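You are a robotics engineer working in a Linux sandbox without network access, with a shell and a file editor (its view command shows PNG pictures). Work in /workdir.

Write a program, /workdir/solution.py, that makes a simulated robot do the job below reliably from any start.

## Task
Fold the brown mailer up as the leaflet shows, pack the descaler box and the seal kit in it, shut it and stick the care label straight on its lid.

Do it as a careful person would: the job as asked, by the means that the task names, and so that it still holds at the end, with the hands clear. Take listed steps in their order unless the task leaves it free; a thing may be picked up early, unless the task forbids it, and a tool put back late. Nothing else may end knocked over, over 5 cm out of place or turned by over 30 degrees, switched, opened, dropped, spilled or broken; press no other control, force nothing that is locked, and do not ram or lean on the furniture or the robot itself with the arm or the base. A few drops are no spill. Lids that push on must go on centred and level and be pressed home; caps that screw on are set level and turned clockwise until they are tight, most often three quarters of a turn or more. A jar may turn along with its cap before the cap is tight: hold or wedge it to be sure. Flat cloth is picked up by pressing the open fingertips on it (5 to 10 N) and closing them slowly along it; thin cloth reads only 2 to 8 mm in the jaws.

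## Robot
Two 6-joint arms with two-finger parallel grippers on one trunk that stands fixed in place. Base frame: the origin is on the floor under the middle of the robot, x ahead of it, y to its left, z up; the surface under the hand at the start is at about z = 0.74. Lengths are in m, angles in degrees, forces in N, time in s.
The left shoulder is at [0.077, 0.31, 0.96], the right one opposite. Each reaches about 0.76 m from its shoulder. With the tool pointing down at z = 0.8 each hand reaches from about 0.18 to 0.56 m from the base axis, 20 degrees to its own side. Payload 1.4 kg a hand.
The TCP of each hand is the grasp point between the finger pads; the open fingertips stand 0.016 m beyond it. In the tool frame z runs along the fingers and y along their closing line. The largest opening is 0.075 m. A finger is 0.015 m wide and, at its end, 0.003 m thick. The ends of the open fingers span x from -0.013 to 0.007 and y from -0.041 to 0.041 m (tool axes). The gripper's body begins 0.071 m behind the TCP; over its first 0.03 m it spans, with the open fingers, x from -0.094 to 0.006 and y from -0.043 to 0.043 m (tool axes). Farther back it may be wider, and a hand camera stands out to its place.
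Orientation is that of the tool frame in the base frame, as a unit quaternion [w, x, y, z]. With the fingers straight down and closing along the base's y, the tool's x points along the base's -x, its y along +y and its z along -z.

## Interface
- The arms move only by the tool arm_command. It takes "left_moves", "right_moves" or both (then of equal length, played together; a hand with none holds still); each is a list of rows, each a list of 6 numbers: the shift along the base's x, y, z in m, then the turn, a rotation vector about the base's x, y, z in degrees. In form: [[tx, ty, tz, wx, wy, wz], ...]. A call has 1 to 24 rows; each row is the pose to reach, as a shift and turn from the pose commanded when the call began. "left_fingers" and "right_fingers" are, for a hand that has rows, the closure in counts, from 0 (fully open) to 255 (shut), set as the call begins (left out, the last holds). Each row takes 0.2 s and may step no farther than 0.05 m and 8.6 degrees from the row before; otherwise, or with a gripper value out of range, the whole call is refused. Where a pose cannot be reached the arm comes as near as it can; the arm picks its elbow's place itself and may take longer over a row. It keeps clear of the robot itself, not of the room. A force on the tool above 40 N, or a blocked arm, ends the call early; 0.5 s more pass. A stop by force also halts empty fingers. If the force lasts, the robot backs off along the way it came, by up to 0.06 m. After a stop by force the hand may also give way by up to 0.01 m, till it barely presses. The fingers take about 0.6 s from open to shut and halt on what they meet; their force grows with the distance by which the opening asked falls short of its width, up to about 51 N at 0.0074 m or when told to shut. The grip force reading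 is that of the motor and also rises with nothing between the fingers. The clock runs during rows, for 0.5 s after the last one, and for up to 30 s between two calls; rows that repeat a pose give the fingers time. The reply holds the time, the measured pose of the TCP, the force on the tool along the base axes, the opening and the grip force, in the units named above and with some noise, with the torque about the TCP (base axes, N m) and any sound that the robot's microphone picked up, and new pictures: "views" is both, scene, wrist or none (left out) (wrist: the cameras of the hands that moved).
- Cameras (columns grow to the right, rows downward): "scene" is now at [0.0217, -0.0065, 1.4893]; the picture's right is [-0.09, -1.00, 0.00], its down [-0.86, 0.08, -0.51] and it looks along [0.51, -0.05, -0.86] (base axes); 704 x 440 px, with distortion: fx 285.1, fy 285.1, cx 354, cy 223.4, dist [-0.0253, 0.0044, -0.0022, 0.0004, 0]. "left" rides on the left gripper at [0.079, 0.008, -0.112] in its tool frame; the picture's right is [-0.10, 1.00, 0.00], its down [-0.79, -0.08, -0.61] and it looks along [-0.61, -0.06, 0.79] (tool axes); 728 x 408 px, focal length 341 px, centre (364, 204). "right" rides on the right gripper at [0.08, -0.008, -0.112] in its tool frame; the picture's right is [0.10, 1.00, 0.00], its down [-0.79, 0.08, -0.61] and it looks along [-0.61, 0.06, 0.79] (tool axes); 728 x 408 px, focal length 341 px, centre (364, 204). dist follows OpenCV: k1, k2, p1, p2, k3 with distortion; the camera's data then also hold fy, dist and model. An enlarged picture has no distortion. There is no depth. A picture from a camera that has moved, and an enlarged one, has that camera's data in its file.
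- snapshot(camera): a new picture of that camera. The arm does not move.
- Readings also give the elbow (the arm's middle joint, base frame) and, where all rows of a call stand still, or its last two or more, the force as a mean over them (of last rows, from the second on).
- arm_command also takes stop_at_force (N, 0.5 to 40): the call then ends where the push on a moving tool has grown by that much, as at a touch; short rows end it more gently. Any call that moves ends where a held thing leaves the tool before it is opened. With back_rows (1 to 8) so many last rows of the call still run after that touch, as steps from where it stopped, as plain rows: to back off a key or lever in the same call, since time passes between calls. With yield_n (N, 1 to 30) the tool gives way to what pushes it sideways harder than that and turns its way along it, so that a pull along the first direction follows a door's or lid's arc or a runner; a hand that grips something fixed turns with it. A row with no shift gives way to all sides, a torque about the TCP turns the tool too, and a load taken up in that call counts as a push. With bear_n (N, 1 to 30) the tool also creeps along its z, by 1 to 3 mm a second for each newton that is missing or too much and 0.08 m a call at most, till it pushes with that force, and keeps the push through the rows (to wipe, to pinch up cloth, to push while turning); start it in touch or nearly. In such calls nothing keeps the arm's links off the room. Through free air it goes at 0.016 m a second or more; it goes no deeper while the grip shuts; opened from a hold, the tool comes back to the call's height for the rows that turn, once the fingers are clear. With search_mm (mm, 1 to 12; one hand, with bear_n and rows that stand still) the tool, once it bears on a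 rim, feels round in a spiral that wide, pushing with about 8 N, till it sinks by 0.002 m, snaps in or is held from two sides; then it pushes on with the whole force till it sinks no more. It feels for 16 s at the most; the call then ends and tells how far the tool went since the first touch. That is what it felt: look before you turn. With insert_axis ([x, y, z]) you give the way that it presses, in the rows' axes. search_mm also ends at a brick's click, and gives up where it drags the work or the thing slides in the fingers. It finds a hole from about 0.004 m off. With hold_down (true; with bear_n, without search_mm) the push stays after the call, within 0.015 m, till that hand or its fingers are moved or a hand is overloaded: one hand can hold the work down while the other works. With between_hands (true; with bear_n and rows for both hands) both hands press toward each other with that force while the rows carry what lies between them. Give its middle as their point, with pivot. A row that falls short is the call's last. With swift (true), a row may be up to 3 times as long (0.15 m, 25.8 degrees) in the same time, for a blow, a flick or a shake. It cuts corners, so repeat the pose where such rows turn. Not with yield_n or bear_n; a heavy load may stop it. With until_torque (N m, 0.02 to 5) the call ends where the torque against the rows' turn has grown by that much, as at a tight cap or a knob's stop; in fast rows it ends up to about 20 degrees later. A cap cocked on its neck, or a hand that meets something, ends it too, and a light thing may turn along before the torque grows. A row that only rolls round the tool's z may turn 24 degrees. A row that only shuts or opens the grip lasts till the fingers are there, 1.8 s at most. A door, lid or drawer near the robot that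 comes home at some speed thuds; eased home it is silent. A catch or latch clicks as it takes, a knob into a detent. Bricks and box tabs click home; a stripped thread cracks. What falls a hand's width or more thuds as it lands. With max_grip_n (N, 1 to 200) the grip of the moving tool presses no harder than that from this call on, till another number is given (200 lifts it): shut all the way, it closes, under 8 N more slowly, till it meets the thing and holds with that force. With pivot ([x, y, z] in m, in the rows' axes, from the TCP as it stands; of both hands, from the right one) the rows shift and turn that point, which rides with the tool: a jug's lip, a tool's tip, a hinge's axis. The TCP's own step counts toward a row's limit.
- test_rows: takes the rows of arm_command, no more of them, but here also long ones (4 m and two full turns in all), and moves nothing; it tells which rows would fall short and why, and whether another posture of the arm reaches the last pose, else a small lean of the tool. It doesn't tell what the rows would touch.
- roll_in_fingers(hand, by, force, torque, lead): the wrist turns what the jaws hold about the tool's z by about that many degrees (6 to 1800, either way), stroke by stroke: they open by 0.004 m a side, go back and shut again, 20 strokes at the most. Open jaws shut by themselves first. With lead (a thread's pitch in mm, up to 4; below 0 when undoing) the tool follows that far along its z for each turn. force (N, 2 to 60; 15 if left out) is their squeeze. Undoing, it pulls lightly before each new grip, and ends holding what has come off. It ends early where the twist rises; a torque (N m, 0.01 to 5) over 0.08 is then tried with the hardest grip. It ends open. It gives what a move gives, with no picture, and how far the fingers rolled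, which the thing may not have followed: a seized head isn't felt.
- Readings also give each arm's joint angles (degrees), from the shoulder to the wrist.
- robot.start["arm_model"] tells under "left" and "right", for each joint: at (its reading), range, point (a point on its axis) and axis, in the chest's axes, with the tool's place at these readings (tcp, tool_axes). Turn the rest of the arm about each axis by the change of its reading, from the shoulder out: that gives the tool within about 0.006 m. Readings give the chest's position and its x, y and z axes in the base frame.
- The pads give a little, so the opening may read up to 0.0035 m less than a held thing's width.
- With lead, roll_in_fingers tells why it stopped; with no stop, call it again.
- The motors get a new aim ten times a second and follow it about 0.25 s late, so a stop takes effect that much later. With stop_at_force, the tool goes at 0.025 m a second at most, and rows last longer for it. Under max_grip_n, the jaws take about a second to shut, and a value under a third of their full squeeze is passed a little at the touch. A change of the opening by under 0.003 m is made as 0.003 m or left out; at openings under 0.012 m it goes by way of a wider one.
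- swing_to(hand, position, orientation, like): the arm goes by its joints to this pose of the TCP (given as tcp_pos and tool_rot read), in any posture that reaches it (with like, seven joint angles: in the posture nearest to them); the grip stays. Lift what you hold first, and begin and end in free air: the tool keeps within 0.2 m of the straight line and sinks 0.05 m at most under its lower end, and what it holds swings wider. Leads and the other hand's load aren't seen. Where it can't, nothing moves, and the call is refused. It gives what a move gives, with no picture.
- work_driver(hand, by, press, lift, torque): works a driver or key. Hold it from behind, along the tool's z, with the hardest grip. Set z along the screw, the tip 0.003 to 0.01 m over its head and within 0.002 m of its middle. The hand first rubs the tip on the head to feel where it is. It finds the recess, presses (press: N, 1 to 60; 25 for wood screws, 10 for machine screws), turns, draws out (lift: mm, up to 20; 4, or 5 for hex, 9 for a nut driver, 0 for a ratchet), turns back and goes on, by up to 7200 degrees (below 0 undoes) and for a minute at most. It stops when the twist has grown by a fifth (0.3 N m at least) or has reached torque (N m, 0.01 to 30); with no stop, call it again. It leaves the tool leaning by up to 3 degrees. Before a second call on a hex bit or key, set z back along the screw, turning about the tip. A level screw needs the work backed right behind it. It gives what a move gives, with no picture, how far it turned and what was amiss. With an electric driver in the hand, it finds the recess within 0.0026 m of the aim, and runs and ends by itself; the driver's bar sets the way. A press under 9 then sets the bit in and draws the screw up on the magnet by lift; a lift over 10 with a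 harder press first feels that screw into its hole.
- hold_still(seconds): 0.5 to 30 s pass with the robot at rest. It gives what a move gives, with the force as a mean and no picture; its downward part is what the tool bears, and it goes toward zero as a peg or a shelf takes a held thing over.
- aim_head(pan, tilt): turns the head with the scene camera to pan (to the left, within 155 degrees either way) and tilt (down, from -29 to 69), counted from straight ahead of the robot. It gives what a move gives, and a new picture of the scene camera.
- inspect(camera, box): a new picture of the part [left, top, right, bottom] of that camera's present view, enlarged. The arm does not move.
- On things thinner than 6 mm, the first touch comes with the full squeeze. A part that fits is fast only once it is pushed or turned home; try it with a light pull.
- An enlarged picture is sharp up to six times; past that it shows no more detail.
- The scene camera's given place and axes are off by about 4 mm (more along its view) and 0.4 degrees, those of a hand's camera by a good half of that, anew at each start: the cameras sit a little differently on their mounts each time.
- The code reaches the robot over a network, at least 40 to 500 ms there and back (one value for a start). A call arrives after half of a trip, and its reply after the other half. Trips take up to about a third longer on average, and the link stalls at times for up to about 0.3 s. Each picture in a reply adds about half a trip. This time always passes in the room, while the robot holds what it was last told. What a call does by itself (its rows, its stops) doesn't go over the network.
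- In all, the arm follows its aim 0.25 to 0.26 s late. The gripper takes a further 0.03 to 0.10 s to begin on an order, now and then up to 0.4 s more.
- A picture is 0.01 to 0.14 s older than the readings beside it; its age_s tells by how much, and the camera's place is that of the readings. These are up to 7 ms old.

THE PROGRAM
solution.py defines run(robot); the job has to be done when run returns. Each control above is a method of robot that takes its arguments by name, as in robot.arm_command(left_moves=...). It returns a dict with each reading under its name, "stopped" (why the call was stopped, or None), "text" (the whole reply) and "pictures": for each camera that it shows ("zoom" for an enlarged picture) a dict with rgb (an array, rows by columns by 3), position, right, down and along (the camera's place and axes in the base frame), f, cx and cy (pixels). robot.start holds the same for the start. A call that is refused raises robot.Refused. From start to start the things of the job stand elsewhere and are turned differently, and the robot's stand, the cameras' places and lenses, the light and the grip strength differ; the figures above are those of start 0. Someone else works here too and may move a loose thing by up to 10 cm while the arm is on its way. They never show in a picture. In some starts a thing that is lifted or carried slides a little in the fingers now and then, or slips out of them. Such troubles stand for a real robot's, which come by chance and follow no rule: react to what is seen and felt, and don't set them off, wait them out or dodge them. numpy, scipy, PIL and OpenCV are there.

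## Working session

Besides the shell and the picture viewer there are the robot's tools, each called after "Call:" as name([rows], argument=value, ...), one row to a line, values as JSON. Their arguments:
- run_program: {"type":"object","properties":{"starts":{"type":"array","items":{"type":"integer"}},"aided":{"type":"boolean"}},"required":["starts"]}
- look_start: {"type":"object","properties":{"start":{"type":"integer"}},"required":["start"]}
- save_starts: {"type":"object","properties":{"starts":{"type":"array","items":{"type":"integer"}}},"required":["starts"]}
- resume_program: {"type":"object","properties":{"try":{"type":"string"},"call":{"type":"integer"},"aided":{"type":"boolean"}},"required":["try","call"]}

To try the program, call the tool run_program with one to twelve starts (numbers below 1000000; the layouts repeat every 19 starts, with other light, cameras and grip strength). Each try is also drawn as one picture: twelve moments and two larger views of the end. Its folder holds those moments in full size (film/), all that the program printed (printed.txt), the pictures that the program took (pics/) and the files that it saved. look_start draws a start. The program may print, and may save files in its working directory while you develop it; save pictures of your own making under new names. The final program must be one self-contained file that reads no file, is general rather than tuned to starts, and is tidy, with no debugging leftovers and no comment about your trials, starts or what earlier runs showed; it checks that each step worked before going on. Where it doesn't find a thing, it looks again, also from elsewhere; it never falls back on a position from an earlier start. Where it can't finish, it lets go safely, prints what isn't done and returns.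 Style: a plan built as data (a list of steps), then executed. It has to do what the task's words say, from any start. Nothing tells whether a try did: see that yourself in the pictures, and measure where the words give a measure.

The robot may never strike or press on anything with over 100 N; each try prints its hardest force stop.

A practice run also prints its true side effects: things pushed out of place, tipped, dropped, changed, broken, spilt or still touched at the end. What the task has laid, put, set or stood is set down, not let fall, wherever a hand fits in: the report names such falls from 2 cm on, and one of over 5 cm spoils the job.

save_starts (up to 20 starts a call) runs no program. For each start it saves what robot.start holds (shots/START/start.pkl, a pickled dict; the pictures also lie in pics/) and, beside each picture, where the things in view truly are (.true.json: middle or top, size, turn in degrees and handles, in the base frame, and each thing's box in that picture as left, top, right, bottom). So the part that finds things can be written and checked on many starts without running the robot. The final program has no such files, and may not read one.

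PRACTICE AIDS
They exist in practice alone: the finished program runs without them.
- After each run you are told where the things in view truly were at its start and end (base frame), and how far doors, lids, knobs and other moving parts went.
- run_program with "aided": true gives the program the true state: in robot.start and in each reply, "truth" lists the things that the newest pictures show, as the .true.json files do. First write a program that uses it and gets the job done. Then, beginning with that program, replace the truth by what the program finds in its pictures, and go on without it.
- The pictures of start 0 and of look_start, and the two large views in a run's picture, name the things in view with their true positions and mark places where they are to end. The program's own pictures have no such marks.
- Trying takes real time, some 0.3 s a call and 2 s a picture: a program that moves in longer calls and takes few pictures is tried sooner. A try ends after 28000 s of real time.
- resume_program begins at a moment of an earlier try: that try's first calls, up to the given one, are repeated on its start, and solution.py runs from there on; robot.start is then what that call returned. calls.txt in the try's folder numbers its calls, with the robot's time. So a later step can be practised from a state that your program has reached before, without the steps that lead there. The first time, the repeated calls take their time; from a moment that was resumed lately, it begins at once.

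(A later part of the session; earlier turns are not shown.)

```bash
cd /workdir && cat src/e_moves.py
```

```text
# ---------------------------------------------------------------- hand movements, in the mailer's frame

BLADE = vec(*[(x, way * half, -back) for x, back, half in ((6.5, 0, 1.7), (-5.5, 0, 1.7), (7, 8, 3.1), (-12.8, 8, 3.1))
              for way in (1, -1)])
LID_HINGE, LID_DEPTH, WING_HINGE = vec(0, 46, 58.5), 90.2, vec(72.8, 46, 58.5)


def resting(yaw=0):
    """Beside the mailer, clear of it however it is folded."""
    return Way((190, -20, 115), aim(yaw, 22))


def against(point, normal, tool, force):
    """The closed fingers lying against a face of the card and pushing along its normal."""
    return Way(point - normal * ((BLADE @ tool.T @ normal).max() + HALF_CARD), tool, force * normal)


def look_up(table, value):
    """Interpolates the rows of a table by its first column."""
    keys, *columns = vec(*table).T
    return [np.interp(value, keys, column) for column in columns]


Hold = namedtuple("Hold", "at lean tilt force")
ON_FLOOR = Hold((45, 15, 3), 0, 30, 24)
BEFORE_LID = Hold((35, -12, 3), -25, 40, 24)
ON_OUTER_WALL = Hold((126, 0, 3), 0, 30, 24)
IN_TRAY = Hold((8, 3, 3), -30, 24, 15)
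ON_WALL_TOP = Hold((79, -12, 60.5), -20, 30, 10)


def hold_down(side, hold):
    (u, v, z), tool = hold.at, aim(0, hold.tilt, hold.lean)
    return [move(side, [Way((140, -20, 110), tool), Way((u, v, 95), tool), Way((u, v, z + 7), tool), Way(hold.at, tool),
                        Way(hold.at, tool, -hold.force * Z)], 0)]


def let_go(side, hold):
    return [move(side, [hold.at[2] + 1, 95, Way((140, -20, 110), aim(0, hold.tilt, hold.lean)), resting()])]


class Flap(namedtuple("Flap", "hinge outward length yaw lean")):
    """A flap that lies on the table and is raised by its free edge."""

    def way(self, out, up, tilt=3, push_out=0, push_up=0, jaws=0):
        along_u, along_v, _ = self.outward
        tool = aim(self.yaw, tilt * along_u + self.lean * abs(along_v), tilt * along_v - self.lean * abs(along_u))
        return Way(self.hinge + out * self.outward + up * Z, tool, push_out * self.outward + push_up * Z,
                   (0, np.sign(tool[:, 1] @ self.outward) * jaws / 2))

    def pad(self, beyond, up, push_in=0, push_up=0):
        """The outer pad of the open hand, this far beyond the free edge."""
        return self.way(self.length + beyond, up, 3, -push_in, push_up, OPEN)

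    def pad_on_arc(self, angle, push=4.5, beyond=0):
        return self.pad(self.length * (cos(angle) - 1) + beyond, self.length * sin(angle),
                        push * cos(angle), -push * sin(angle) / 2)

    def pry(self, side):
        """Bends the flap up with a pad on its edge, in three ever deeper bites, so that it stays off the table."""
        pad, arc = self.pad, self.pad_on_arc
        bite = [pad(0, 0, 4.5, -3), pad(0, 0, 6, -3), pad(0, 0, 4.5)]
        rise = [arc(angle) for angle in (2, 4, 6, 8, 11, 14, 18, 22, 26, 30, 35, 40, 45)]
        return [move(side, [pad(12, 80), pad(10, 15)], OPEN),
                move(side, [pad(8, 8), pad(4, 3), pad(4, 0, 0, -3)], step=5),
                move(side, bite + [pad(0, 2.5, 4.5)] * 2 + [pad(1, 2.5), pad(3, 0, 0, -3)], step=2),
                move(side, bite + rise[:9], step=8),
                move(side, [arc(20, 2), arc(14, 1), arc(8, 0, 1), arc(5, 0, 5), pad(3, 0, 0, -2)], step=3),
                move(side, bite + rise, step=8, wait=2),
                move(side, [arc(36, 1.5), arc(28, 1), arc(20, 0), arc(12, 0, 2), arc(8, 0, 10)], step=3),
                move(side, [80])]

    def slip_under(self, side, z=4, depth=2):
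        """Brings the closed fingers under the free edge."""
        return [move(side, [self.way(self.length + 14, 80, 22)], 0),
                move(side, [self.way(self.length + 14, z + 8, 22)]),
                move(side, [self.way(self.length + 8, z, 22), self.way(self.length - depth, z, 22, -1)], step=4)]

    def behind(self, angle, tilt=22, push_in=0, push=.7, depth=9):
        """The closed fingers behind the flap when it stands at this angle."""
        slope = max(angle, 100 - tilt)
        height = HALF_CARD + self.length * sin(angle) - depth * sin(slope) - 2 * cos(slope) * (angle > 90)
        return self.way(self.length * cos(angle) - depth * cos(slope) + 2.5 * sin(slope), max(1, height), tilt,
                        -push * sin(angle) - push_in * cos(angle), push * cos(angle) - push_in * sin(angle))


SIDE_FLAP = Flap(vec(141, -15, 0), X, 58.6, 0, 0)
FRONT_FLAP = Flap(vec(50, -46, 0), -Y, 57.8, 90, 0)
WING_FLAP = Flap(vec(72.8, 158, 0), X, 49.7, 0, 15)


def pry_side(side):
    return SIDE_FLAP.pry(side) + [move(side, [resting()])]


def pry_wing(side):
    return WING_FLAP.pry(side) + [move(side, [resting()])]


def pry_front(side):
    return [move(side, [resting(90)])] + FRONT_FLAP.pry(side) + [move(side, [resting(90), resting()])]


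def lift_overhanging_front(side):
    """Where the front wall stands out over the table's edge, the fingers get under it at once."""
    rise = [FRONT_FLAP.behind(angle, push_in=1) for angle in range(10, 51, 8)]
    return ([move(side, [resting(90), Way((120, -110, 100), aim(90, 0, -22))])] + FRONT_FLAP.slip_under(side, -7, 3)
            + [move(side, rise + rise[-2:0:-1], step=6), move(side, [FRONT_FLAP.way(75, 12, 22), 90, resting(90), resting()])])


def behind_lid(angle, radius, tilt=50, push=0, u=58, lean=0):
    """The closed fingers behind the lid, which stands in line with the back wall at this angle."""
    normal = vec(0, -sin(angle), cos(angle))
    on_lid = vec(u, 46 + radius * cos(angle), HALF_CARD + radius * sin(angle))
    return Way(on_lid - normal * (6 * sin(angle) + 2 * abs(cos(angle)) + HALF_CARD), aim(0, tilt, lean), push * normal)


def raising_lid(angle, push=.4):
    way = behind_lid(angle, np.interp(angle, (20, 70, 90, 120), (110, 105, 85, 50)),
                     np.interp(angle, (10, 40, 130, 150), (54, 50, 50, 45)), push,
                     np.interp(angle, (10, 45, 80), (75, 70, 58)), np.interp(angle, (20, 60), (-18, 0)))
    return way._replace(force=way.force + np.interp(angle, (30, 70), (-1.5, 0)) * X)


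def raise_lid(side):
    """Gets under the lid by way of its wing, raises it with the back wall and lets it down again."""
    wedge = [Way((u, 156, z), aim(0, tilt, -18), -push * X) for u, z, tilt, push in ((98, 5, 46, 0), (88, 4, 52, 1), (77, 4, 54, 1.5))]
    return WING_FLAP.slip_under(side) + [
        move(side, [WING_FLAP.behind(angle, angle + 6, 1, .4) for angle in (20, 26, 32)], step=8),
        move(side, wedge, step=5),
        move(side, [raising_lid(angle) for angle in (5, 10, 15, 20, 30, 40)], step=8),
        move(side, [raising_lid(angle) for angle in (50, 60, 70, 80, 85)], step=12),
        move(side, [behind_lid(angle, 105, u=62) for angle in range(75, 14, -10)], step=12)]


def crease_back_wall(side):
    """Folds the back wall far over, so that it springs back to upright."""
    return [move(side, [behind_lid(angle, 105, push=.2, u=62) for angle in range(25, 76, 10)]
                 + [raising_lid(angle) for angle in range(80, 131, 10)], step=12),
            move(side, [raising_lid(140, 1), raising_lid(150, 2), raising_lid(158, 3), raising_lid(165, 4)], step=10, wait=40),
            move(side, [behind_lid(angle, 48) for angle in range(150, 74, -10)], step=8),
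            move(side, [Way((150, 75, 70), aim(0, 45)), Way((190, 60, 100), aim(0, 35)), resting()])]


def straighten_wing(side):
    """Bends the pried wing back, out of the way of the side wall."""
    def pinch(angle, out=41, up=115):
        lid = turn(X, np.interp(angle, (-45, 10), (4, 0))) @ turn(Z, -angle)
        return Way(vec(72.8, 46, HALF_CARD) + lid @ (out, 0, up), lid @ aim(90, 17))

    return [move(side, [Way((170, -10, 170), aim(45, 22)), pinch(27, 55, 160)], 44),
            move(side, [pinch(27)]),
            move(side, [pinch(27)], 0, wait=3),
            move(side, [pinch(angle) for angle in np.linspace(27, -38, 9)], wait=15),
            move(side, [pinch(angle) for angle in np.linspace(-38, -8, 4)]),
            move(side, [pinch(-8)], 44, wait=2),
            move(side, [pinch(-8, 55, 165), Way((180, -10, 160), aim(60, 22)), resting()])]


def crease_front_wall(side):
    behind = FRONT_FLAP.behind
    return [move(side, [resting(90), Way((120, -110, 100), aim(90, 0, -22))])] + FRONT_FLAP.slip_under(side) + [
        move(side, [behind(angle, push_in=2) for angle in range(16, 65, 8)], step=8),
        move(side, [behind(angle) for angle in range(72, 137, 8)], step=8),
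        move(side, [behind(144, push=1.5), behind(152, push=2.5), behind(160, push=3.5), behind(165, push=4)], step=8, wait=40),
        move(side, [behind(angle, push=0) for angle in range(150, 69, -10)] + [90], step=8),
        move(side, [resting(90), resting()])]


def behind_ear(end, angle, postures, radius=32, push=.45):
    """The fingers behind an ear of the back (end 1) or front (-1) wall; postures: angle, height, yaw, tilt, lean."""
    height, *posture = look_up(postures, angle)
    on_ear = vec(78.4 + radius * cos(angle), end * (46 - radius * sin(angle)), height)
    return against(on_ear, vec(-sin(angle), -end * cos(angle), 0), aim(*posture), push)


def fold_back_ear(side):
    """Sweeps the ear in low down, where it does not jam, then higher up and far over."""
    low = (0, 7, 0, 40, 5), (34, 8, 0, 40, -5), (68, 9, 0, 45, -25), (100, 9, 0, 48, -28)
    high = ((34, 22, 0, 42, -12), (60, 22, 0, 46, -24), (90, 19, 10, 48, -30), (100, 18, 45, 45, -30),
            (112, 17, 80, 35, -28), (130, 15, 90, 5, -26), (165, 11, 90, 0, -28))
    back = (90, 6, 90, 5, -12), (120, 7, 90, 0, -20), (150, 10, 90, 0, -26)
    return [move(side, [Way(at, aim(0, 40, 5)) for at in ((165, 75, 90), (155, 75, 14))], 0),
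            move(side, [Way((112, 72, 8), aim(0, 40, 5))]),
            move(side, [behind_ear(1, angle, low) for angle in np.linspace(-12, 104, 13)], wait=8),
            move(side, [behind_ear(1, angle, low, push=0) for angle in range(90, 29, -15)]),
            move(side, [behind_ear(1, angle, high) for angle in range(30, 151, 10)]),
            move(side, [behind_ear(1, angle, high, push=.9) for angle in (158, 167)], wait=20),
            move(side, [behind_ear(1, angle, back, push=0) for angle in range(150, 104, -15)] + [Way((95, -4, 8), aim(90, 5, -10))]),
            move(side, [Way((110, -10, 40), aim(90, 5, -10)), Way((130, -15, 90), aim(90, 10, -5)), resting(90), resting()])]


def fold_front_ear(side):
    sweep = ((-10, 7, -55, 7, -10), (10, 8, -55, 7, -14), (30, 9, -48, 7, -20), (50, 10, -45, 9, -25),
             (90, 10, -45, 21, -26), (130, 8, -45, 35, -14), (150, 6, -42, 40, -6), (170, 6, -35, 35, 4))
    back = [(angle, 5, *posture) for angle, _, *posture in sweep]
    first, last = aim(-55, 7, -10), aim(-45, 21, -26)
    return [move(side, [Way((160, -70, 100), aim(-30, 10, -5)), Way((125, -80, 90), first)], 0),
            move(side, [Way((113, -76, 8), first)]),
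            move(side, [behind_ear(-1, angle, sweep, 36) for angle in range(-20, 151, 10)]),
            move(side, [behind_ear(-1, angle, sweep, 36, 1) for angle in (160, 170)], wait=15),
            move(side, [behind_ear(-1, angle, back, 36, 0) for angle in range(160, 89, -14)] + [Way((100, -15, 8), last)]),
            move(side, [Way((125, -15, 90), last), resting()])]


def right_back_wall(side):
    """Nudges the back wall upright again."""
    return [move(side, [Way((190, 90, 110), aim(0, 40)), behind_lid(48, 100, u=150)], 0),
            move(side, [behind_lid(48, 100, u=62)]),
            move(side, [behind_lid(angle, 100, push=.1, u=62) for angle in (55, 65, 75, 83, 87)], step=10),
            move(side, [behind_lid(65, 100, u=62), Way((165, 95, 110), aim(0, 45)), Way((190, 70, 110), aim(0, 35)), resting()])]


def right_front_wall(side):
    def at(u, v, z):
        return Way((u, v, z), aim(90, 0, -22))

    return [move(side, [resting(90), at(120, -100, 100), at(50, -80, 90), at(50, -76, 48)], 0),
            move(side, [at(50, -46, 48)], step=5),
            move(side, [at(50, -70, 48), at(60, -80, 90), at(120, -100, 100), resting(90), resting()])]


def behind_inner_wall(outer, inner, radius, tilt, lean=0, jaws=0, push=.2, v=-4):
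    """The outer finger behind the inner wall, given the slopes of the outer and the inner wall."""
    middle, normal = (outer + inner) / 2, vec(-sin(inner), 0, cos(inner))
    top = vec(80.6 + 58.1 * cos(outer) + 2.5 * cos(middle), v, HALF_CARD + 58.1 * sin(outer) + 2.5 * sin(middle))
    return Way(top + radius * vec(cos(inner), 0, sin(inner)) - normal * (2.5 if inner < 150 else 1),
               aim(0, tilt, lean), push * normal, (0, jaws / 2))


def roll_side_wall(side):
    """Raises the side flap against the ears and turns its inner wall over them."""
    def under_edge(outer, inner, tilt):
        slope, way = max(inner, 100 - tilt), behind_inner_wall(outer, inner, 58, tilt, v=-15)
        return way._replace(at=way.at - 10 * vec(cos(slope), 0, sin(slope)), force=way.force - .5 * X)

    rise = (32, 47, 46, 0), (42, 47, 44, -5), (52, 47, 38, -12), (62, 47, 30, -20), (72, 47, 22, -27), (82, 45, 14, -30), (88, 45, 8, -32)
    return SIDE_FLAP.slip_under(side) + [
        move(side, [under_edge(*each) for each in ((2, 16, 26), (6, 25, 32), (11, 33, 38), (17, 42, 44), (24, 49, 46))], step=8),
        move(side, [behind_inner_wall(outer, outer + 22, *rest) for outer, *rest in rise], step=10),
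        move(side, [behind_inner_wall(88, 110, 45, 5, -32, 48)], 48),
        move(side, [behind_inner_wall(90, inner, 44, 0, -32, 48, .45) for inner in range(130, 211, 20)], step=10)] + squeeze_side_wall(side)


def around_side_wall(z, push=0, jaws=0):
    return Way((83 if jaws else 78.1, -4, z), aim(0, 0, -32), -push * Z, (0, -jaws / 2))


def squeeze_side_wall(side):
    return [move(side, [around_side_wall(27, jaws=32)], 32),
            move(side, [around_side_wall(20, jaws=24), around_side_wall(15, jaws=24)], 24),
            move(side, [around_side_wall(18)], 0, wait=3, grip=200)]


def drag_side_wall(side, grip):
    """Drags the squeezed double wall down, so that its tab clicks into the floor."""
    push = 1.6 * grip
    return [move(side, [around_side_wall(18)], 0, wait=4, grip=grip),
            move(side, [around_side_wall(17, push / 2), around_side_wall(15, push), around_side_wall(12, push)], step=2, wait=2),
            move(side, [around_side_wall(14)])]


def leave_side_wall(side):
    return [move(side, [around_side_wall(14)], 26, wait=1, grip=200),
            move(side, [100, Way((170, -25, 110), aim(0, 15, -20)), resting()])]


def fold_wing(side):
    postures = (0, 90, 45, 0), (60, 90, 47, -8), (120, 90, 45, -16), (175, 90, 40, -25)

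    def behind(angle, push=.4):
        wing = turn(X, np.interp(angle, (0, 20, 90, 150, 175), (0, 8, 0, -8, -12)) * (push > 0)) @ turn(Z, -angle)
        return against(WING_HINGE + wing @ (40, 0, 50), wing @ -Y, aim(*look_up(postures, angle)), push)

    return [move(side, [Way((170, -10, 120), aim(90, 35)), Way((165, 72, 115), aim(90, 45))], 0),
            move(side, [behind(angle) for angle in (-35, *range(-10, 172, 13), 172)], wait=12),
            move(side, [behind(angle, 0) for angle in (150, 130, 110, 95)] + [Way((100, 0, 110), aim(90, 45, -10))]),
            move(side, [Way((170, -15, 120), aim(90, 30)), resting()])]


def on_tuck_flap(lid, tuck, radius, u):
    """A point of the tuck flap and the flap's turn from upright, given the angles of its and the lid's creases."""
    flap = turn(X, lid + tuck)
    return LID_HINGE + u * X + turn(X, lid) @ Z * LID_DEPTH + flap @ Z * radius, flap


def crease_tuck_flap(side):
    def pinch(lid, tuck, radius=33):
        point, flap = on_tuck_flap(lid, tuck, radius, 20)
        return Way(point, flap @ aim(90, 25))

    return [move(side, [Way((170, -10, 200), aim(60, 22)), Way((90, 40, 235), aim(90, 25)), pinch(0, 0, 75)], 44),
            move(side, [pinch(0, 0)]),
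            move(side, [pinch(0, 0)], 0, wait=3),
            move(side, [pinch(-15 * share, 90 * share) for share in np.linspace(0, 1, 9)], wait=8),
            move(side, [pinch(-5, 45)]),
            move(side, [pinch(-5, 45)], 30, wait=2),
            move(side, [pinch(-5, 45, 75), Way((170, -20, 200), aim(90, 22)), resting(90), resting()])]


def shut_lid(side, jaws=42):
    """The half open hand caps the tuck flap: the front finger steers it in, the rear one drives the lid down."""
    def cap(lid, tuck):
        point, flap = on_tuck_flap(lid, tuck, 35, 25)
        point, normal, leans = point + flap @ Y, turn(X, lid) @ Y, np.linspace(-35, 5, 81)
        rear_tips = point + jaws * turn(X, -leans) @ Y
        lean = leans[np.abs((rear_tips - LID_HINGE) @ normal - 1).argmin()] if lid > 25 else 3
        return Way(point, turn(X, -lean) @ aim(90, 25),
                   -.6 * flap @ Y - .5 * normal * (lid > 25), (6, jaws / 2))

    caps = [cap(*each) for each in ((0, 20), (2, 40), (5, 60), (8, 80), (10, 95), (14, 106), (22, 110), (32, 111),
                                    (42, 112), (50, 112), (56, 112), (60, 112), (64, 112))]
    radius = np.linalg.norm((caps[-1].at - jaws * caps[-1].tool @ Y - LID_HINGE)[1:])

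    def on_lid(lid, lean, push):
        return Way(LID_HINGE + turn(X, lid) @ (25, 1, radius), turn(X, -lean) @ aim(90, 25), -push * turn(X, lid) @ Y, (6, -jaws / 2))

    return [move(side, [resting(90), Way((170, -20, 200), aim(90, 22)), caps[0]._replace(at=caps[0].at + (0, -10, 40), force=0 * Z)], jaws),
            move(side, caps[:6]),
            move(side, caps[6:9]),
            move(side, caps[9:], step=6),
            move(side, [on_lid(66, -20, 1.5), on_lid(70, -10, 1.5), on_lid(75, -2, 1.5)], step=6),
            move(side, [on_lid(82, 2, 2), on_lid(88, 2, 2), on_lid(90, 2, 2), on_lid(90, 3, 5)], step=6, wait=3),
            move(side, [on_lid(90, 3, 0), on_lid(70, 3, 0), 110], step=5),
            move(side, [resting(90), resting()])]
```

```bash
cd /workdir && cat src/f_room.py src/g_job.py src/z_dev.py
```

```text
# ---------------------------------------------------------------- room to work

MAP_X, MAP_Y, CELL = np.arange(100, 900, 4), np.arange(-700, 700, 4), 4
TRUNK_FRONT, TRUNK_TOP = 172, 105
GRIPPER = FINGERTIP + vec(*[(x, way * half, -back) for way in (1, -1) for x, half, back in (
    (0, 3, 0), (-20, 6, 16), (-45, 14, 46), (-75, 21, 64), (7, 23, 71), (-94, 43, 80), (-45, 43, 87), (7, 43, 87),
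    (-94, 43, 117), (7, 43, 117), (58, 25, 107), (100, 25, 107), (100, 25, 150))])
BLANK_RIM = np.vstack([edge_blends([BLANK], 9)[0] @ BLANK, BLANK])
Poses = namedtuple("Poses", "tcp tool point")


def signed_distance(mask):
    """Distance to a region of the map, below zero inside it."""
    return CELL * (distance_transform_edt(~mask) - distance_transform_edt(mask))


def strain(margins):
    """Grows steeply as margins, in mm, run out."""
    margins = np.asarray(margins)
    return np.where(margins > 0, np.exp(-np.abs(margins) / 8), 1 - margins / 4).sum()


def poses_of(moves, side):
    """The waypoints of one hand in these moves."""
    ways = [way for each in moves for way in each.ways.get(side, []) if isinstance(way, Way)]
    at, tool, _, point = map(np.array, zip(*(for_hand(way, side) for way in ways)))
    return Poses(at - apply(tool, point), tool, point)


class Room:
    """Where the table ends and where things stand on it."""

    def __init__(self, view, table, mailer, goods, label):
        seen, cells = hues(view, table), grid(MAP_X, MAP_Y, [0])

        def on_map(mask):
            return np.uint8(view.sample(np.float32(mask), view.project(cells)) > .5).reshape(len(MAP_X), len(MAP_Y))

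        def near(frame, half_length, half_width):
            return (np.abs(frame.into(cells)[:, :2]) < (half_length, half_width)).all(1).reshape(bare.shape)

        bare = on_map((np.abs(seen.warm) < .075) & (np.abs(seen.pink + .02) < .06) & (seen.light > -1))
        _, regions, sizes, _ = cv2.connectedComponentsWithStats(cv2.morphologyEx(bare, cv2.MORPH_OPEN, np.ones((5, 5))))
        wide = (regions > 0) & (sizes[regions, cv2.CC_STAT_AREA] > 500)
        top = cv2.fillConvexPoly(0 * bare, cv2.convexHull(cv2.findNonZero(np.uint8(wide))), 1)
        top = np.maximum.accumulate(top) > 0
        self.to_edge = signed_distance(~top)
        things = (self.to_edge > 8) & (bare == 0) & (cv2.dilate(on_map(cover(view, mailer)), np.ones((3, 3))) == 0)
        things = cv2.morphologyEx(np.uint8(things), cv2.MORPH_OPEN, np.ones((3, 3))) > 0
        if label:
            things |= near(label, LABEL.length / 2, LABEL.width / 2)
        low = np.any([near(frame, 70, 60) for frame in goods] + [np.zeros_like(things)], 0)
        self.to_things, self.to_tall_things = signed_distance(things), signed_distance(things & ~low)

    @staticmethod
    def read(distances, points):
        cells = (points[..., :2] - (MAP_X[0], MAP_Y[0])) / CELL
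        return map_coordinates(distances, np.moveaxis(cells, -1, 0), order=1, mode="nearest")

    def hand_margins(self, arm, poses, frame):
        """What these poses leave to the joints' limits, the trunk, low things and tall things."""
        tcp, tool = frame.out(poses.tcp), frame.axes @ poses.tool
        body = tcp[:, None] + GRIPPER @ tool.transpose(0, 2, 1)
        body[:, :2] += apply(tool, poses.point - FINGERTIP)[:, None]
        height = body[..., 2]
        return vec(3 * arm.margin(arm.joints_for(tcp, tool)).min(),
                   np.maximum(body[..., 0] - TRUNK_FRONT, height - TRUNK_TOP).min(),
                   np.maximum(self.read(self.to_things, body) - 6, height - 30).min(),
                   np.maximum(self.read(self.to_tall_things, body) - 8, height - 80).min())

    def front_overhang(self, frame):
        """How far the front wall's edge stands out over the table's, where it is lifted."""
        return -self.read(self.to_edge, frame.out([FRONT_FLAP.pad(0, 0).at]))[0]

    def blank_margins(self, frame):
        overhang = self.front_overhang(frame)
        return vec(self.read(self.to_things, frame.out(BLANK_RIM)).min() - 6,
                   self.read(self.to_edge, frame.out(vec((-205, -25, 0), (205, -25, 0), (-80, -46, 0), (80, -46, 0)))).min(),
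                   max(-overhang - 6, overhang - 8))

    def work_strain(self, arms, poses, frame):
        return strain(np.concatenate([self.blank_margins(frame)] + [self.hand_margins(arms[side], poses[side], frame) for side in HAND]))

    def work_place(self, arms, poses, now):
        """Where the blank should lie for the hands to fold it."""
        def score(pose):
            return -self.work_strain(arms, poses, Frame(*pose)) - now.gap_to(Frame(*pose)) / 1000

        seeds = sorted(grid([375, 405], np.arange(-120, 81, 40), [-100, -90, -80]), key=score)[-3:]
        return Frame(*max((climb(score, seed, (2, 3, 1)) for seed in seeds), key=lambda found: found[1])[0])

    def slide_path(self, start, goal):
        """Poses close together along which the blank slides past the things on the table."""
        first, last = (frame.shifted(*BLANK_MIDDLE[:2]).pose for frame in (start, goal))
        shares, knots = np.linspace(0, 1, 25), np.linspace(0, 1, 5)

        def along(vias, end):
            return np.column_stack([np.interp(shares, knots, column) for column in np.vstack([first, vias.reshape(3, 3), end]).T])

        def score(vias, end):
            poses = along(vias, end)
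            rims = poses[:, None] * (1, 1, 0) + (BLANK_RIM - BLANK_MIDDLE) @ turn(Z, poses[:, 2]).transpose(0, 2, 1)
            strains = [strain([things, edge - 70]) for things, edge in
                       zip(self.read(self.to_things, rims).min(1), self.read(self.to_edge, poses))]
            steps = np.linalg.norm(np.diff(poses, axis=0) * (1, 1, 2), axis=1)
            return -steps @ (1 + np.convolve(strains, (1, 1), "valid")) - steps @ steps / 20

        turning = wrap(last[2] - first[2])
        ends = [vec(*last[:2], first[2] + each) for each in (turning, turning - 360 * np.sign(turning)) if abs(each) < 260]
        vias, _, end = max(((*climb(lambda vias: score(vias, end), np.linspace(first, end, 5)[1:4].ravel(), (3, 3, 2) * 3), end)
                            for end in ends), key=lambda found: found[1])
        return [Frame(*pose).shifted(*-BLANK_MIDDLE[:2]) for pose in along(vias, end)]

    def best_stroke(self, arms, path):
        """The way of dragging the blank along a path that leaves the hands the most room."""
        def stroke_strain(spots, leans):
            tracks = np.array([frame.out(spots) for frame in path])
            margins = [(tracks[:, 1, 1] - tracks[:, 0, 1]).min() - 150, self.read(self.to_edge, tracks).min() - 10]
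            moves = dragging(path, spots, leans)
            hands = [self.hand_margins(arms[side], poses_of(moves, side), AHEAD) for side in HAND]
            return strain(np.concatenate([margins, *hands])) - sum(leans) / 500 - np.ptp(tracks[len(path) // 2, :, 1]) / 1000

        pairs = ((110, 0), (-110, 0)), ((0, -70), (0, 160)), ((110, -10), (-50, 140)), ((-110, -10), (50, 140))
        choices = [(vec((*pair[way], 2.5), (*pair[1 - way], 2.5)), leans) for pair in pairs for way in (0, 1)
                   for leans in ((0, 0), (0, -22), (-22, 0), (-22, -22))]
        return dragging(path, *min(choices, key=lambda choice: stroke_strain(*choice)))


def dragging(path, spots, leans):
    """Both hands press on spots of the blank and drag it along a path; in the frame AHEAD."""
    stages = {}
    for side, spot, lean in zip(HAND, spots, leans):
        tool = aim(0, 10, lean)
        track = np.array([AHEAD.into(frame.out(spot)) for frame in path]) * (side, 1, 1)
        track += .05 * (track - track[0])
        steps = np.gradient(track, axis=0)
        pulls = 2.5 * steps / max(np.linalg.norm(steps, axis=1).mean(), 10 / len(track)) - 3 * Z
        stages[side] = ([Way(track[0] + 90 * Z, tool)], [Way(track[0] + 6 * Z, tool)], [Way(track[0], tool), Way(track[0], tool, -3 * Z)],
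                        [Way(at, tool, pull) for at, pull in zip(track, pulls)] + [Way(track[-1], tool, -Z), 30],
                        [Way(track[-1] + (60, 0, 110), aim(0, 20, lean))])
    return [Move({side: stages[side][k] for side in HAND}, 0, step) for k, step in enumerate((25, 25, 3, 8, 25))]


# ---------------------------------------------------------------- the job

PARKED = Way((470, 270, 190), aim())
TABLE_AREA = grid([190, 780], [-560, 560], [0])
PINKNESS = {"descaler box": -1, "seal kit": 1}
# Postures from which a hand camera looks at the blank: yaw, tilt, lean and the camera's height.
VIEWS = ((0, 15, -10, 240), (60, 35, 5, 220), (20, 0, -25, 200), (100, 10, -25, 210), (-30, 30, 0, 210),
         (130, 25, 10, 220), (80, -15, 0, 210), (30, -10, 15, 220), (0, 40, -20, 190), (90, 35, -15, 200),
         (-40, 15, -20, 200), (45, 20, -30, 200))


class Job:
    def __init__(self, robot):
        self.rig = Rig(robot)
        self.scene = self.table = self.room = self.frame = self.holder = None
        self.scene_error, self.angles = np.zeros(6), {}

    # Looking

    def zoom(self, points):
        pixels, size = self.scene.project(points), self.scene.rgb.shape[1::-1]
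        box = np.clip([pixels.min(0) - 6, pixels.max(0) + 6], 0, size).astype(int).ravel().tolist()
        return View.of(self.rig.call("inspect", camera="scene", box=box)["pictures"]["zoom"]).moved(self.scene_error)

    def close_up(self, frame, *angle_sets):
        corners = np.vstack([face for angles in angle_sets for face in mailer_faces(frame, angles)])
        return self.zoom(np.vstack([corners + shift for shift in grid([-15, 15], [-15, 15], [0])]))

    def park(self, *sides):
        for side in sides or HAND:
            tcp, tool, _ = self.rig.state(side, AHEAD)
            if tcp[2] < 125:
                self.rig.play([move(side, [110])], AHEAD)
            self.rig.travel(side, PARKED, AHEAD)

    def look(self, aims=()):
        """Measures where the mailer lies and how the creases stand that were meant to move."""
        expected = {**self.angles, **{name: aims[name][1] for name in aims}}
        view = self.close_up(self.frame, self.angles, expected)
        self.frame, self.angles, share = find_mailer(view, self.table, self.frame, expected, self.angles, list(aims))
        return share

    def survey(self):
        """Finds the blank and everything that stands about it."""
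        self.park()
        for pan, tilt in ((0, 60), (-15, 55), (15, 55)):
            if self.scene is None or pan:
                self.scene = View.of(self.rig.call("aim_head", pan=pan, tilt=tilt)["pictures"]["scene"])
                self.table = table_hue(self.scene)
            wide = self.zoom(TABLE_AREA)
            self.frame = find_blank(wide, self.table)
            if self.look() > .6:
                break
        else:
            raise Trouble("the blank is not to be seen")
        goods = [find_goods(wide, self.table, pinkness, BOARD_TOP)[0] for pinkness in PINKNESS.values()]
        self.room = Room(wide, self.table, mailer_faces(self.frame, self.angles), filter(None, goods), find_label(wide, self.table)[0])

    def true_up_scene_camera(self):
        """The blank's known shape tells how the scene camera is tilted."""
        view = self.close_up(self.frame, {})
        fit = fit_rim(lit_warmth(view), .06, lambda values: (view.moved(values[3:]), mailer_faces(Frame(*values[:3]), {})),
                      np.r_[self.frame.pose, np.zeros(6)], vec(50, 50, 10, 3, 3, 4, .3, .3, .3), (4, 3))
        self.scene_error = fit.values[3:]
        self.survey()

    def calibrate(self, count):
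        """Each hand camera looks at the blank from several sides, which shows where the hand truly is."""
        for side in HAND:
            arm = self.rig.arms[side]
            for _ in range(3):
                before, errors, sightings = self.frame, arm.errors, list(arm.sightings)
                self.sight_blank(side, count)
                self.park(side)
                if self.look() > .6 and self.frame.gap_to(before) < 2 and len(arm.sightings) - len(sightings) >= count / 2:
                    break
                arm.errors, arm.sightings = errors, sightings
                self.survey()
            else:
                raise Trouble(f"the {HAND[side]} hand camera does not show the blank")

    def sight_blank(self, side, count):
        arm, seen = self.rig.arms[side], 0
        middle = AHEAD.into(self.frame.out(BLANK_MIDDLE)) * (side, 1, 1)
        for *posture, height in VIEWS:
            tool = aim(*posture)
            sight_line = tool @ (-.35, 0, .94)
            tip = middle + sight_line * height / sight_line[2] - tool @ (80, 0, -128)
            ways = [Way(tip + shift, tool) for shift in ((0, 0, 0), (30, -25, 0), (60, -50, 0), (0, 30, 0))]
            ways = [way for way in ways if self.room.hand_margins(arm, poses_of([move(side, [way])], side), AHEAD).min() > 8]
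            if ways and seen < count:
                self.rig.travel(side, ways[0], AHEAD)
                seen += arm.sight(self.rig.hand_view(side), self.rig.read_joints(side), mailer_faces(self.frame, {}))

    # Bringing the blank within reach

    def slide(self):
        arms, poses = self.rig.arms, folding_poses()
        for _ in range(4):
            goal = self.room.work_place(arms, poses, self.frame)

            def good_enough():
                return self.room.work_strain(arms, poses, self.frame) < 1.15 * self.room.work_strain(arms, poses, goal) + .15

            if good_enough():
                return
            for _ in range(10):
                path = self.room.slide_path(self.frame, goal)
                path = path[:max(2, sum(self.frame.gap_to(frame) < 70 for frame in path))]
                strokes = self.room.best_stroke(arms, path)
                for side in HAND:
                    self.rig.travel(side, strokes[0].ways[side][0], AHEAD)
                self.rig.play(strokes, AHEAD)
                self.frame = path[-1]
                if self.look() < .5 or good_enough() or self.frame.gap_to(goal) < 3:
                    break
            self.survey()

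    def take_places(self):
        for side in HAND:
            self.rig.travel(side, resting(), self.frame)

    # Folding

    def hold(self, side, hold):
        """Has one hand hold the mailer down, or none."""
        if self.holder == (side, hold):
            return
        if self.holder:
            self.rig.play(let_go(*self.holder), self.frame)
        self.holder = (side, hold) if hold else None
        if hold:
            self.rig.play(hold_down(side, hold), self.frame)
        self.look()

    def fold(self, side, script, hold, aims):
        """One hand works on the card while the other holds it, till its creases stand within their aims."""
        if script is pry_front and self.room.front_overhang(self.frame) > 0:
            script = lift_overhanging_front
        for _ in range(3):
            self.hold(-side, hold)
            self.rig.play(script(side), self.frame)
            self.look(aims)
            amiss = [name for name, (low, _, high) in aims.items() if not low <= self.angles[name] <= high]
            if not amiss:
                return
        raise Trouble(f"the {amiss[0]} does not stay where it was folded")


Step = namedtuple("Step", "task action arguments", defaults=((),))


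def folding(task, side, script, hold, aims):
    """A fold by one hand; aims give the least, the usual and the greatest angle for the creases that move."""
    return Step(task, Job.fold, (side, script, hold, {name if name in PANELS else part(name, side): aim for name, aim in aims.items()}))


def folding_poses():
    """Every pose that the folds take the hands through."""
    moves = []
    for step in PLAN:
        if step.action is Job.fold:
            side, script, hold, _ = step.arguments
            moves += script(side) + hold_down(-side, hold)
    return {side: poses_of(moves, side) for side in HAND}


ANY = (-90, 0, 200)
PLAN = [
    Step("find the blank", Job.survey),
    Step("true up the scene camera", Job.true_up_scene_camera),
    Step("measure the arms roughly", Job.calibrate, (4,)),
    Step("slide the blank to where both hands reach it", Job.slide),
    Step("measure the arms", Job.calibrate, (8,)),
    Step("bring the hands to the blank", Job.take_places),
    folding("pry up the left side flap", LEFT, pry_side, ON_FLOOR, {"inner wall": (8, 14, 40)}),
    folding("pry up the right side flap", RIGHT, pry_side, ON_FLOOR, {"inner wall": (8, 14, 40)}),
    folding("pry up the front wall", RIGHT, pry_front, ON_FLOOR, {"front wall": (8, 16, 40)}),
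    folding("pry up the right lid wing", RIGHT, pry_wing, ON_FLOOR, {"lid wing": (8, 14, 40)}),
    folding("raise the lid", RIGHT, raise_lid, BEFORE_LID, {"back wall": (10, 34, 60)}),
    folding("fold up the back wall", RIGHT, crease_back_wall, ON_OUTER_WALL,
            {"back wall": (65, 90, 110), "lid": ANY, "lid wing": (-90, 27, 90), "left back ear": (-90, -15, 90), "right back ear": (-90, -15, 90)}),
    folding("straighten the right lid wing", RIGHT, straighten_wing, ON_OUTER_WALL, {"lid wing": (-25, -8, 8), "back wall": (50, 90, 110), "lid": ANY}),
    folding("fold up the front wall", RIGHT, crease_front_wall, ON_OUTER_WALL, {"front wall": (70, 90, 110), "left front ear": (-90, -20, 90), "right front ear": (-90, -20, 90)}),
    folding("fold in the right back ear", RIGHT, fold_back_ear, ON_OUTER_WALL, {"back ear": (70, 95, 130), "back wall": (50, 78, 110)}),
    folding("fold in the right front ear", RIGHT, fold_front_ear, ON_OUTER_WALL, {"front ear": (70, 95, 130), "front wall": (50, 84, 110)}),
    folding("fold in the left back ear", LEFT, fold_back_ear, ON_OUTER_WALL, {"back ear": (70, 95, 130), "back wall": (50, 78, 110)}),
    folding("fold in the left front ear", LEFT, fold_front_ear, ON_OUTER_WALL, {"front ear": (70, 95, 130), "front wall": (50, 84, 110)}),
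    folding("set the back wall upright", LEFT, right_back_wall, ON_OUTER_WALL, {"back wall": (50, 87, 110), "lid": ANY}),
    folding("roll the left side wall", LEFT, roll_side_wall, IN_TRAY,
            {"outer wall": (80, 90, 100), "wall top": (60, 90, 120), "inner wall": (60, 90, 120), "back wall": (50, 90, 110)}),
    folding("roll the right side wall", RIGHT, roll_side_wall, IN_TRAY,
            {"outer wall": (80, 90, 100), "wall top": (60, 90, 120), "inner wall": (60, 90, 120), "back wall": (50, 90, 110)}),
    folding("fold in the left lid wing", LEFT, fold_wing, ON_WALL_TOP, {"lid wing": (80, 97, 125), "lid": ANY}),
    folding("fold in the right lid wing", RIGHT, fold_wing, ON_WALL_TOP, {"lid wing": (80, 97, 125), "lid": ANY}),
    folding("crease the tuck flap", RIGHT, crease_tuck_flap, ON_WALL_TOP, {"tuck flap": (20, 44, 90), "lid": ANY}),
    folding("shut the lid", RIGHT, shut_lid, ON_WALL_TOP, {"lid": (85, 90, 100), "tuck flap": (70, 90, 110)}),
]


# ---- development harness
import pickle, time, traceback, os
np.set_printoptions(precision=1, suppress=True, linewidth=200)
SHORT = lambda n: ''.join(w[0] for w in n.split()) if ' ' in n else n
DEV = dict(calls=0, looks=[], t0=time.time(), log=[], step='')
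def T(rig): return {t['name']: t for t in rig.reply_any.get('truth') or []} if hasattr(rig, 'reply_any') else {}
_call = Rig.call
def call(self, name, **k):
    DEV['calls'] += 1; r = _call(self, name, **k); self.reply_any = {'truth': r.get('truth')}
    extra = [l for l in r.get('text', '').split('\n') if re.search('heard|short|reach|meet|leant|stopped in', l)]
    if extra: print('   !', DEV['calls'], ' / '.join(extra)[:230])
    DEV['log'].append((DEV['calls'], DEV['step'], name, {a: b for a, b in k.items() if 'moves' not in a}, {a: b for a, b in r.items() if a not in ('pictures',)}, {s: self.arms[s].true_pose(self.read_joints(s)) for s in HAND}, {s: self.arms[s].true_pose(self.joints[s]) for s in HAND}))
    return r
Rig.call = call
def true_angles(t):
    a = {n: t['brown mailer ' + n] for n in PANELS if 'brown mailer ' + n in t}
    return {n: v['now'] for n, v in a.items() if 'now' in v}
_fm = find_mailer
def find_mailer(view, table, frame, expected, former, loose):
    t0 = time.time(); out = _fm(view, table, frame, expected, former, loose); t = T(DEV['job'].rig); ta = true_angles(t); m = t.get('brown mailer')
    e = vec(*(out[0].origin[:2] - np.array(m['centre'][:2]) * 1000), wrap(out[0].yaw - m['yaw'])) if m else None
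    print(f"  #{DEV['calls']} {out[0].pose} e{e} s{out[2]:.2f}", ' '.join(f"{SHORT(n)}={out[1].get(n, 0):.0f}/{ta.get(n, np.nan):.0f}" for n in PANELS if n in loose or abs(ta.get(n, out[1].get(n, 0)) - out[1].get(n, 0)) > 4.5))
    DEV['looks'].append(dict(call=DEV['calls'], step=DEV['step'], view=tuple(view), table=table, frame=frame.pose, expected=expected, former=former, loose=loose, truth=t, out=(out[0].pose, out[1], out[2])))
    return out
_Room = Room.__init__
def room_init(self, view, table, mailer, goods, label):
    goods = list(goods); _Room(self, view, table, mailer, goods, label)
    DEV.setdefault('rooms', []).append(dict(view=tuple(view), table=table, frame=DEV['job'].frame.pose, goods=[g.pose for g in goods], label=label and label.pose, truth=T(DEV['job'].rig)))
Room.__init__ = room_init
_wp = Room.work_place
def work_place(self, arms, poses, now):
    g = _wp(self, arms, poses, now); print('  goal', g.pose, self.blank_margins(g), *(self.hand_margins(arms[s], poses[s], g) for s in HAND), f'{self.work_strain(arms, poses, g):.2f} now {self.work_strain(arms, poses, now):.2f}'); return g
Room.work_place = work_place
_sight = Arm.sight
def sight(self, view, joints, faces):
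    before = self.true_pose(joints)[0]; b = self.true_view(view, joints); ok = _sight(self, view, joints, faces)
    if ok: s = self.sightings[-1]; a = self.true_view(view, joints); d = lambda v: np.linalg.norm(s.place + s.axes @ v.axes.T @ (before - v.place) - before); print(f' cal {d(b):.1f}>{d(a):.1f}', end='')
    else: print(' cal X', end='')
    return ok
Arm.sight = sight
def plain(o):
    if isinstance(o, tuple) and hasattr(o, '_fields'): return ('NT', type(o).__name__, [plain(v) for v in o])
    if isinstance(o, (list, tuple)): return type(o)(plain(v) for v in o)
    if isinstance(o, dict): return {k: plain(v) for k, v in o.items()}
    if type(o).__name__ in ('Job', 'Rig', 'Arm', 'Room', 'Frame'): return ('OB', type(o).__name__, {k: plain(v) for k, v in o.__dict__.items() if k not in ('robot', 'reply')})
    return o
def unplain(o):
    if isinstance(o, tuple) and len(o) == 3 and isinstance(o[0], str) and o[0] == 'NT': return globals()[o[1]](*map(unplain, o[2]))
    if isinstance(o, tuple) and len(o) == 3 and isinstance(o[0], str) and o[0] == 'OB': c = globals()[o[1]]; x = c.__new__(c); x.__dict__.update(unplain(o[2])); return x
    if isinstance(o, (list, tuple)): return type(o)(unplain(v) for v in o)
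    if isinstance(o, dict): return {k: unplain(v) for k, v in o.items()}
    return o
def run(robot):
    first = 0
    if RESUME:
        task, DEV['calls'], job = pickle.load(open('/workdir/runs/' + RESUME, 'rb')); job = unplain(job); job.rig.robot, job.rig.reply = robot, robot.start
        first = [s.task for s in PLAN].index(FROM or task) + (not FROM)
    else: job = Job(robot)
    DEV['job'] = job; end = 'DONE'
    try:
        if 'experiment' in globals(): experiment(job); return
        for n, step in list(enumerate(PLAN))[first:]:
            DEV['step'] = step.task; print(f'\n[{n}] {step.task}', end=''); step.action(job, *step.arguments)
            pickle.dump((step.task, DEV['calls'], plain(job)), open(f"s{n:02d}_{DEV['calls']}.pkl", 'wb'))
            if UNTIL and UNTIL in step.task: break
    except Trouble as e: end = f'TROUBLE in [{n}] {DEV["step"]}: {e}' if 'experiment' not in globals() else f'TROUBLE {e}'
    except Exception: end = 'CRASH ' + traceback.format_exc()[-700:]
    finally:
        pickle.dump((DEV['step'], DEV['calls'], plain(job)), open(f"end_{DEV['calls']}.pkl", 'wb'))
        for l in DEV['looks'] + DEV.get('rooms', []): l['view'] = (cv2.imencode('.png', l['view'][0])[1],) + l['view'][1:]
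        pickle.dump({k: DEV.get(k) for k in ('looks', 'rooms', 'log')}, open('dev.pkl', 'wb'))
        print('\n' + ' \n' * PAD, end, 'calls', DEV['calls'], 'real', round(time.time() - DEV['t0']), 'sim', job.rig.reply['t'], 'clicks', job.rig.clicks)
```

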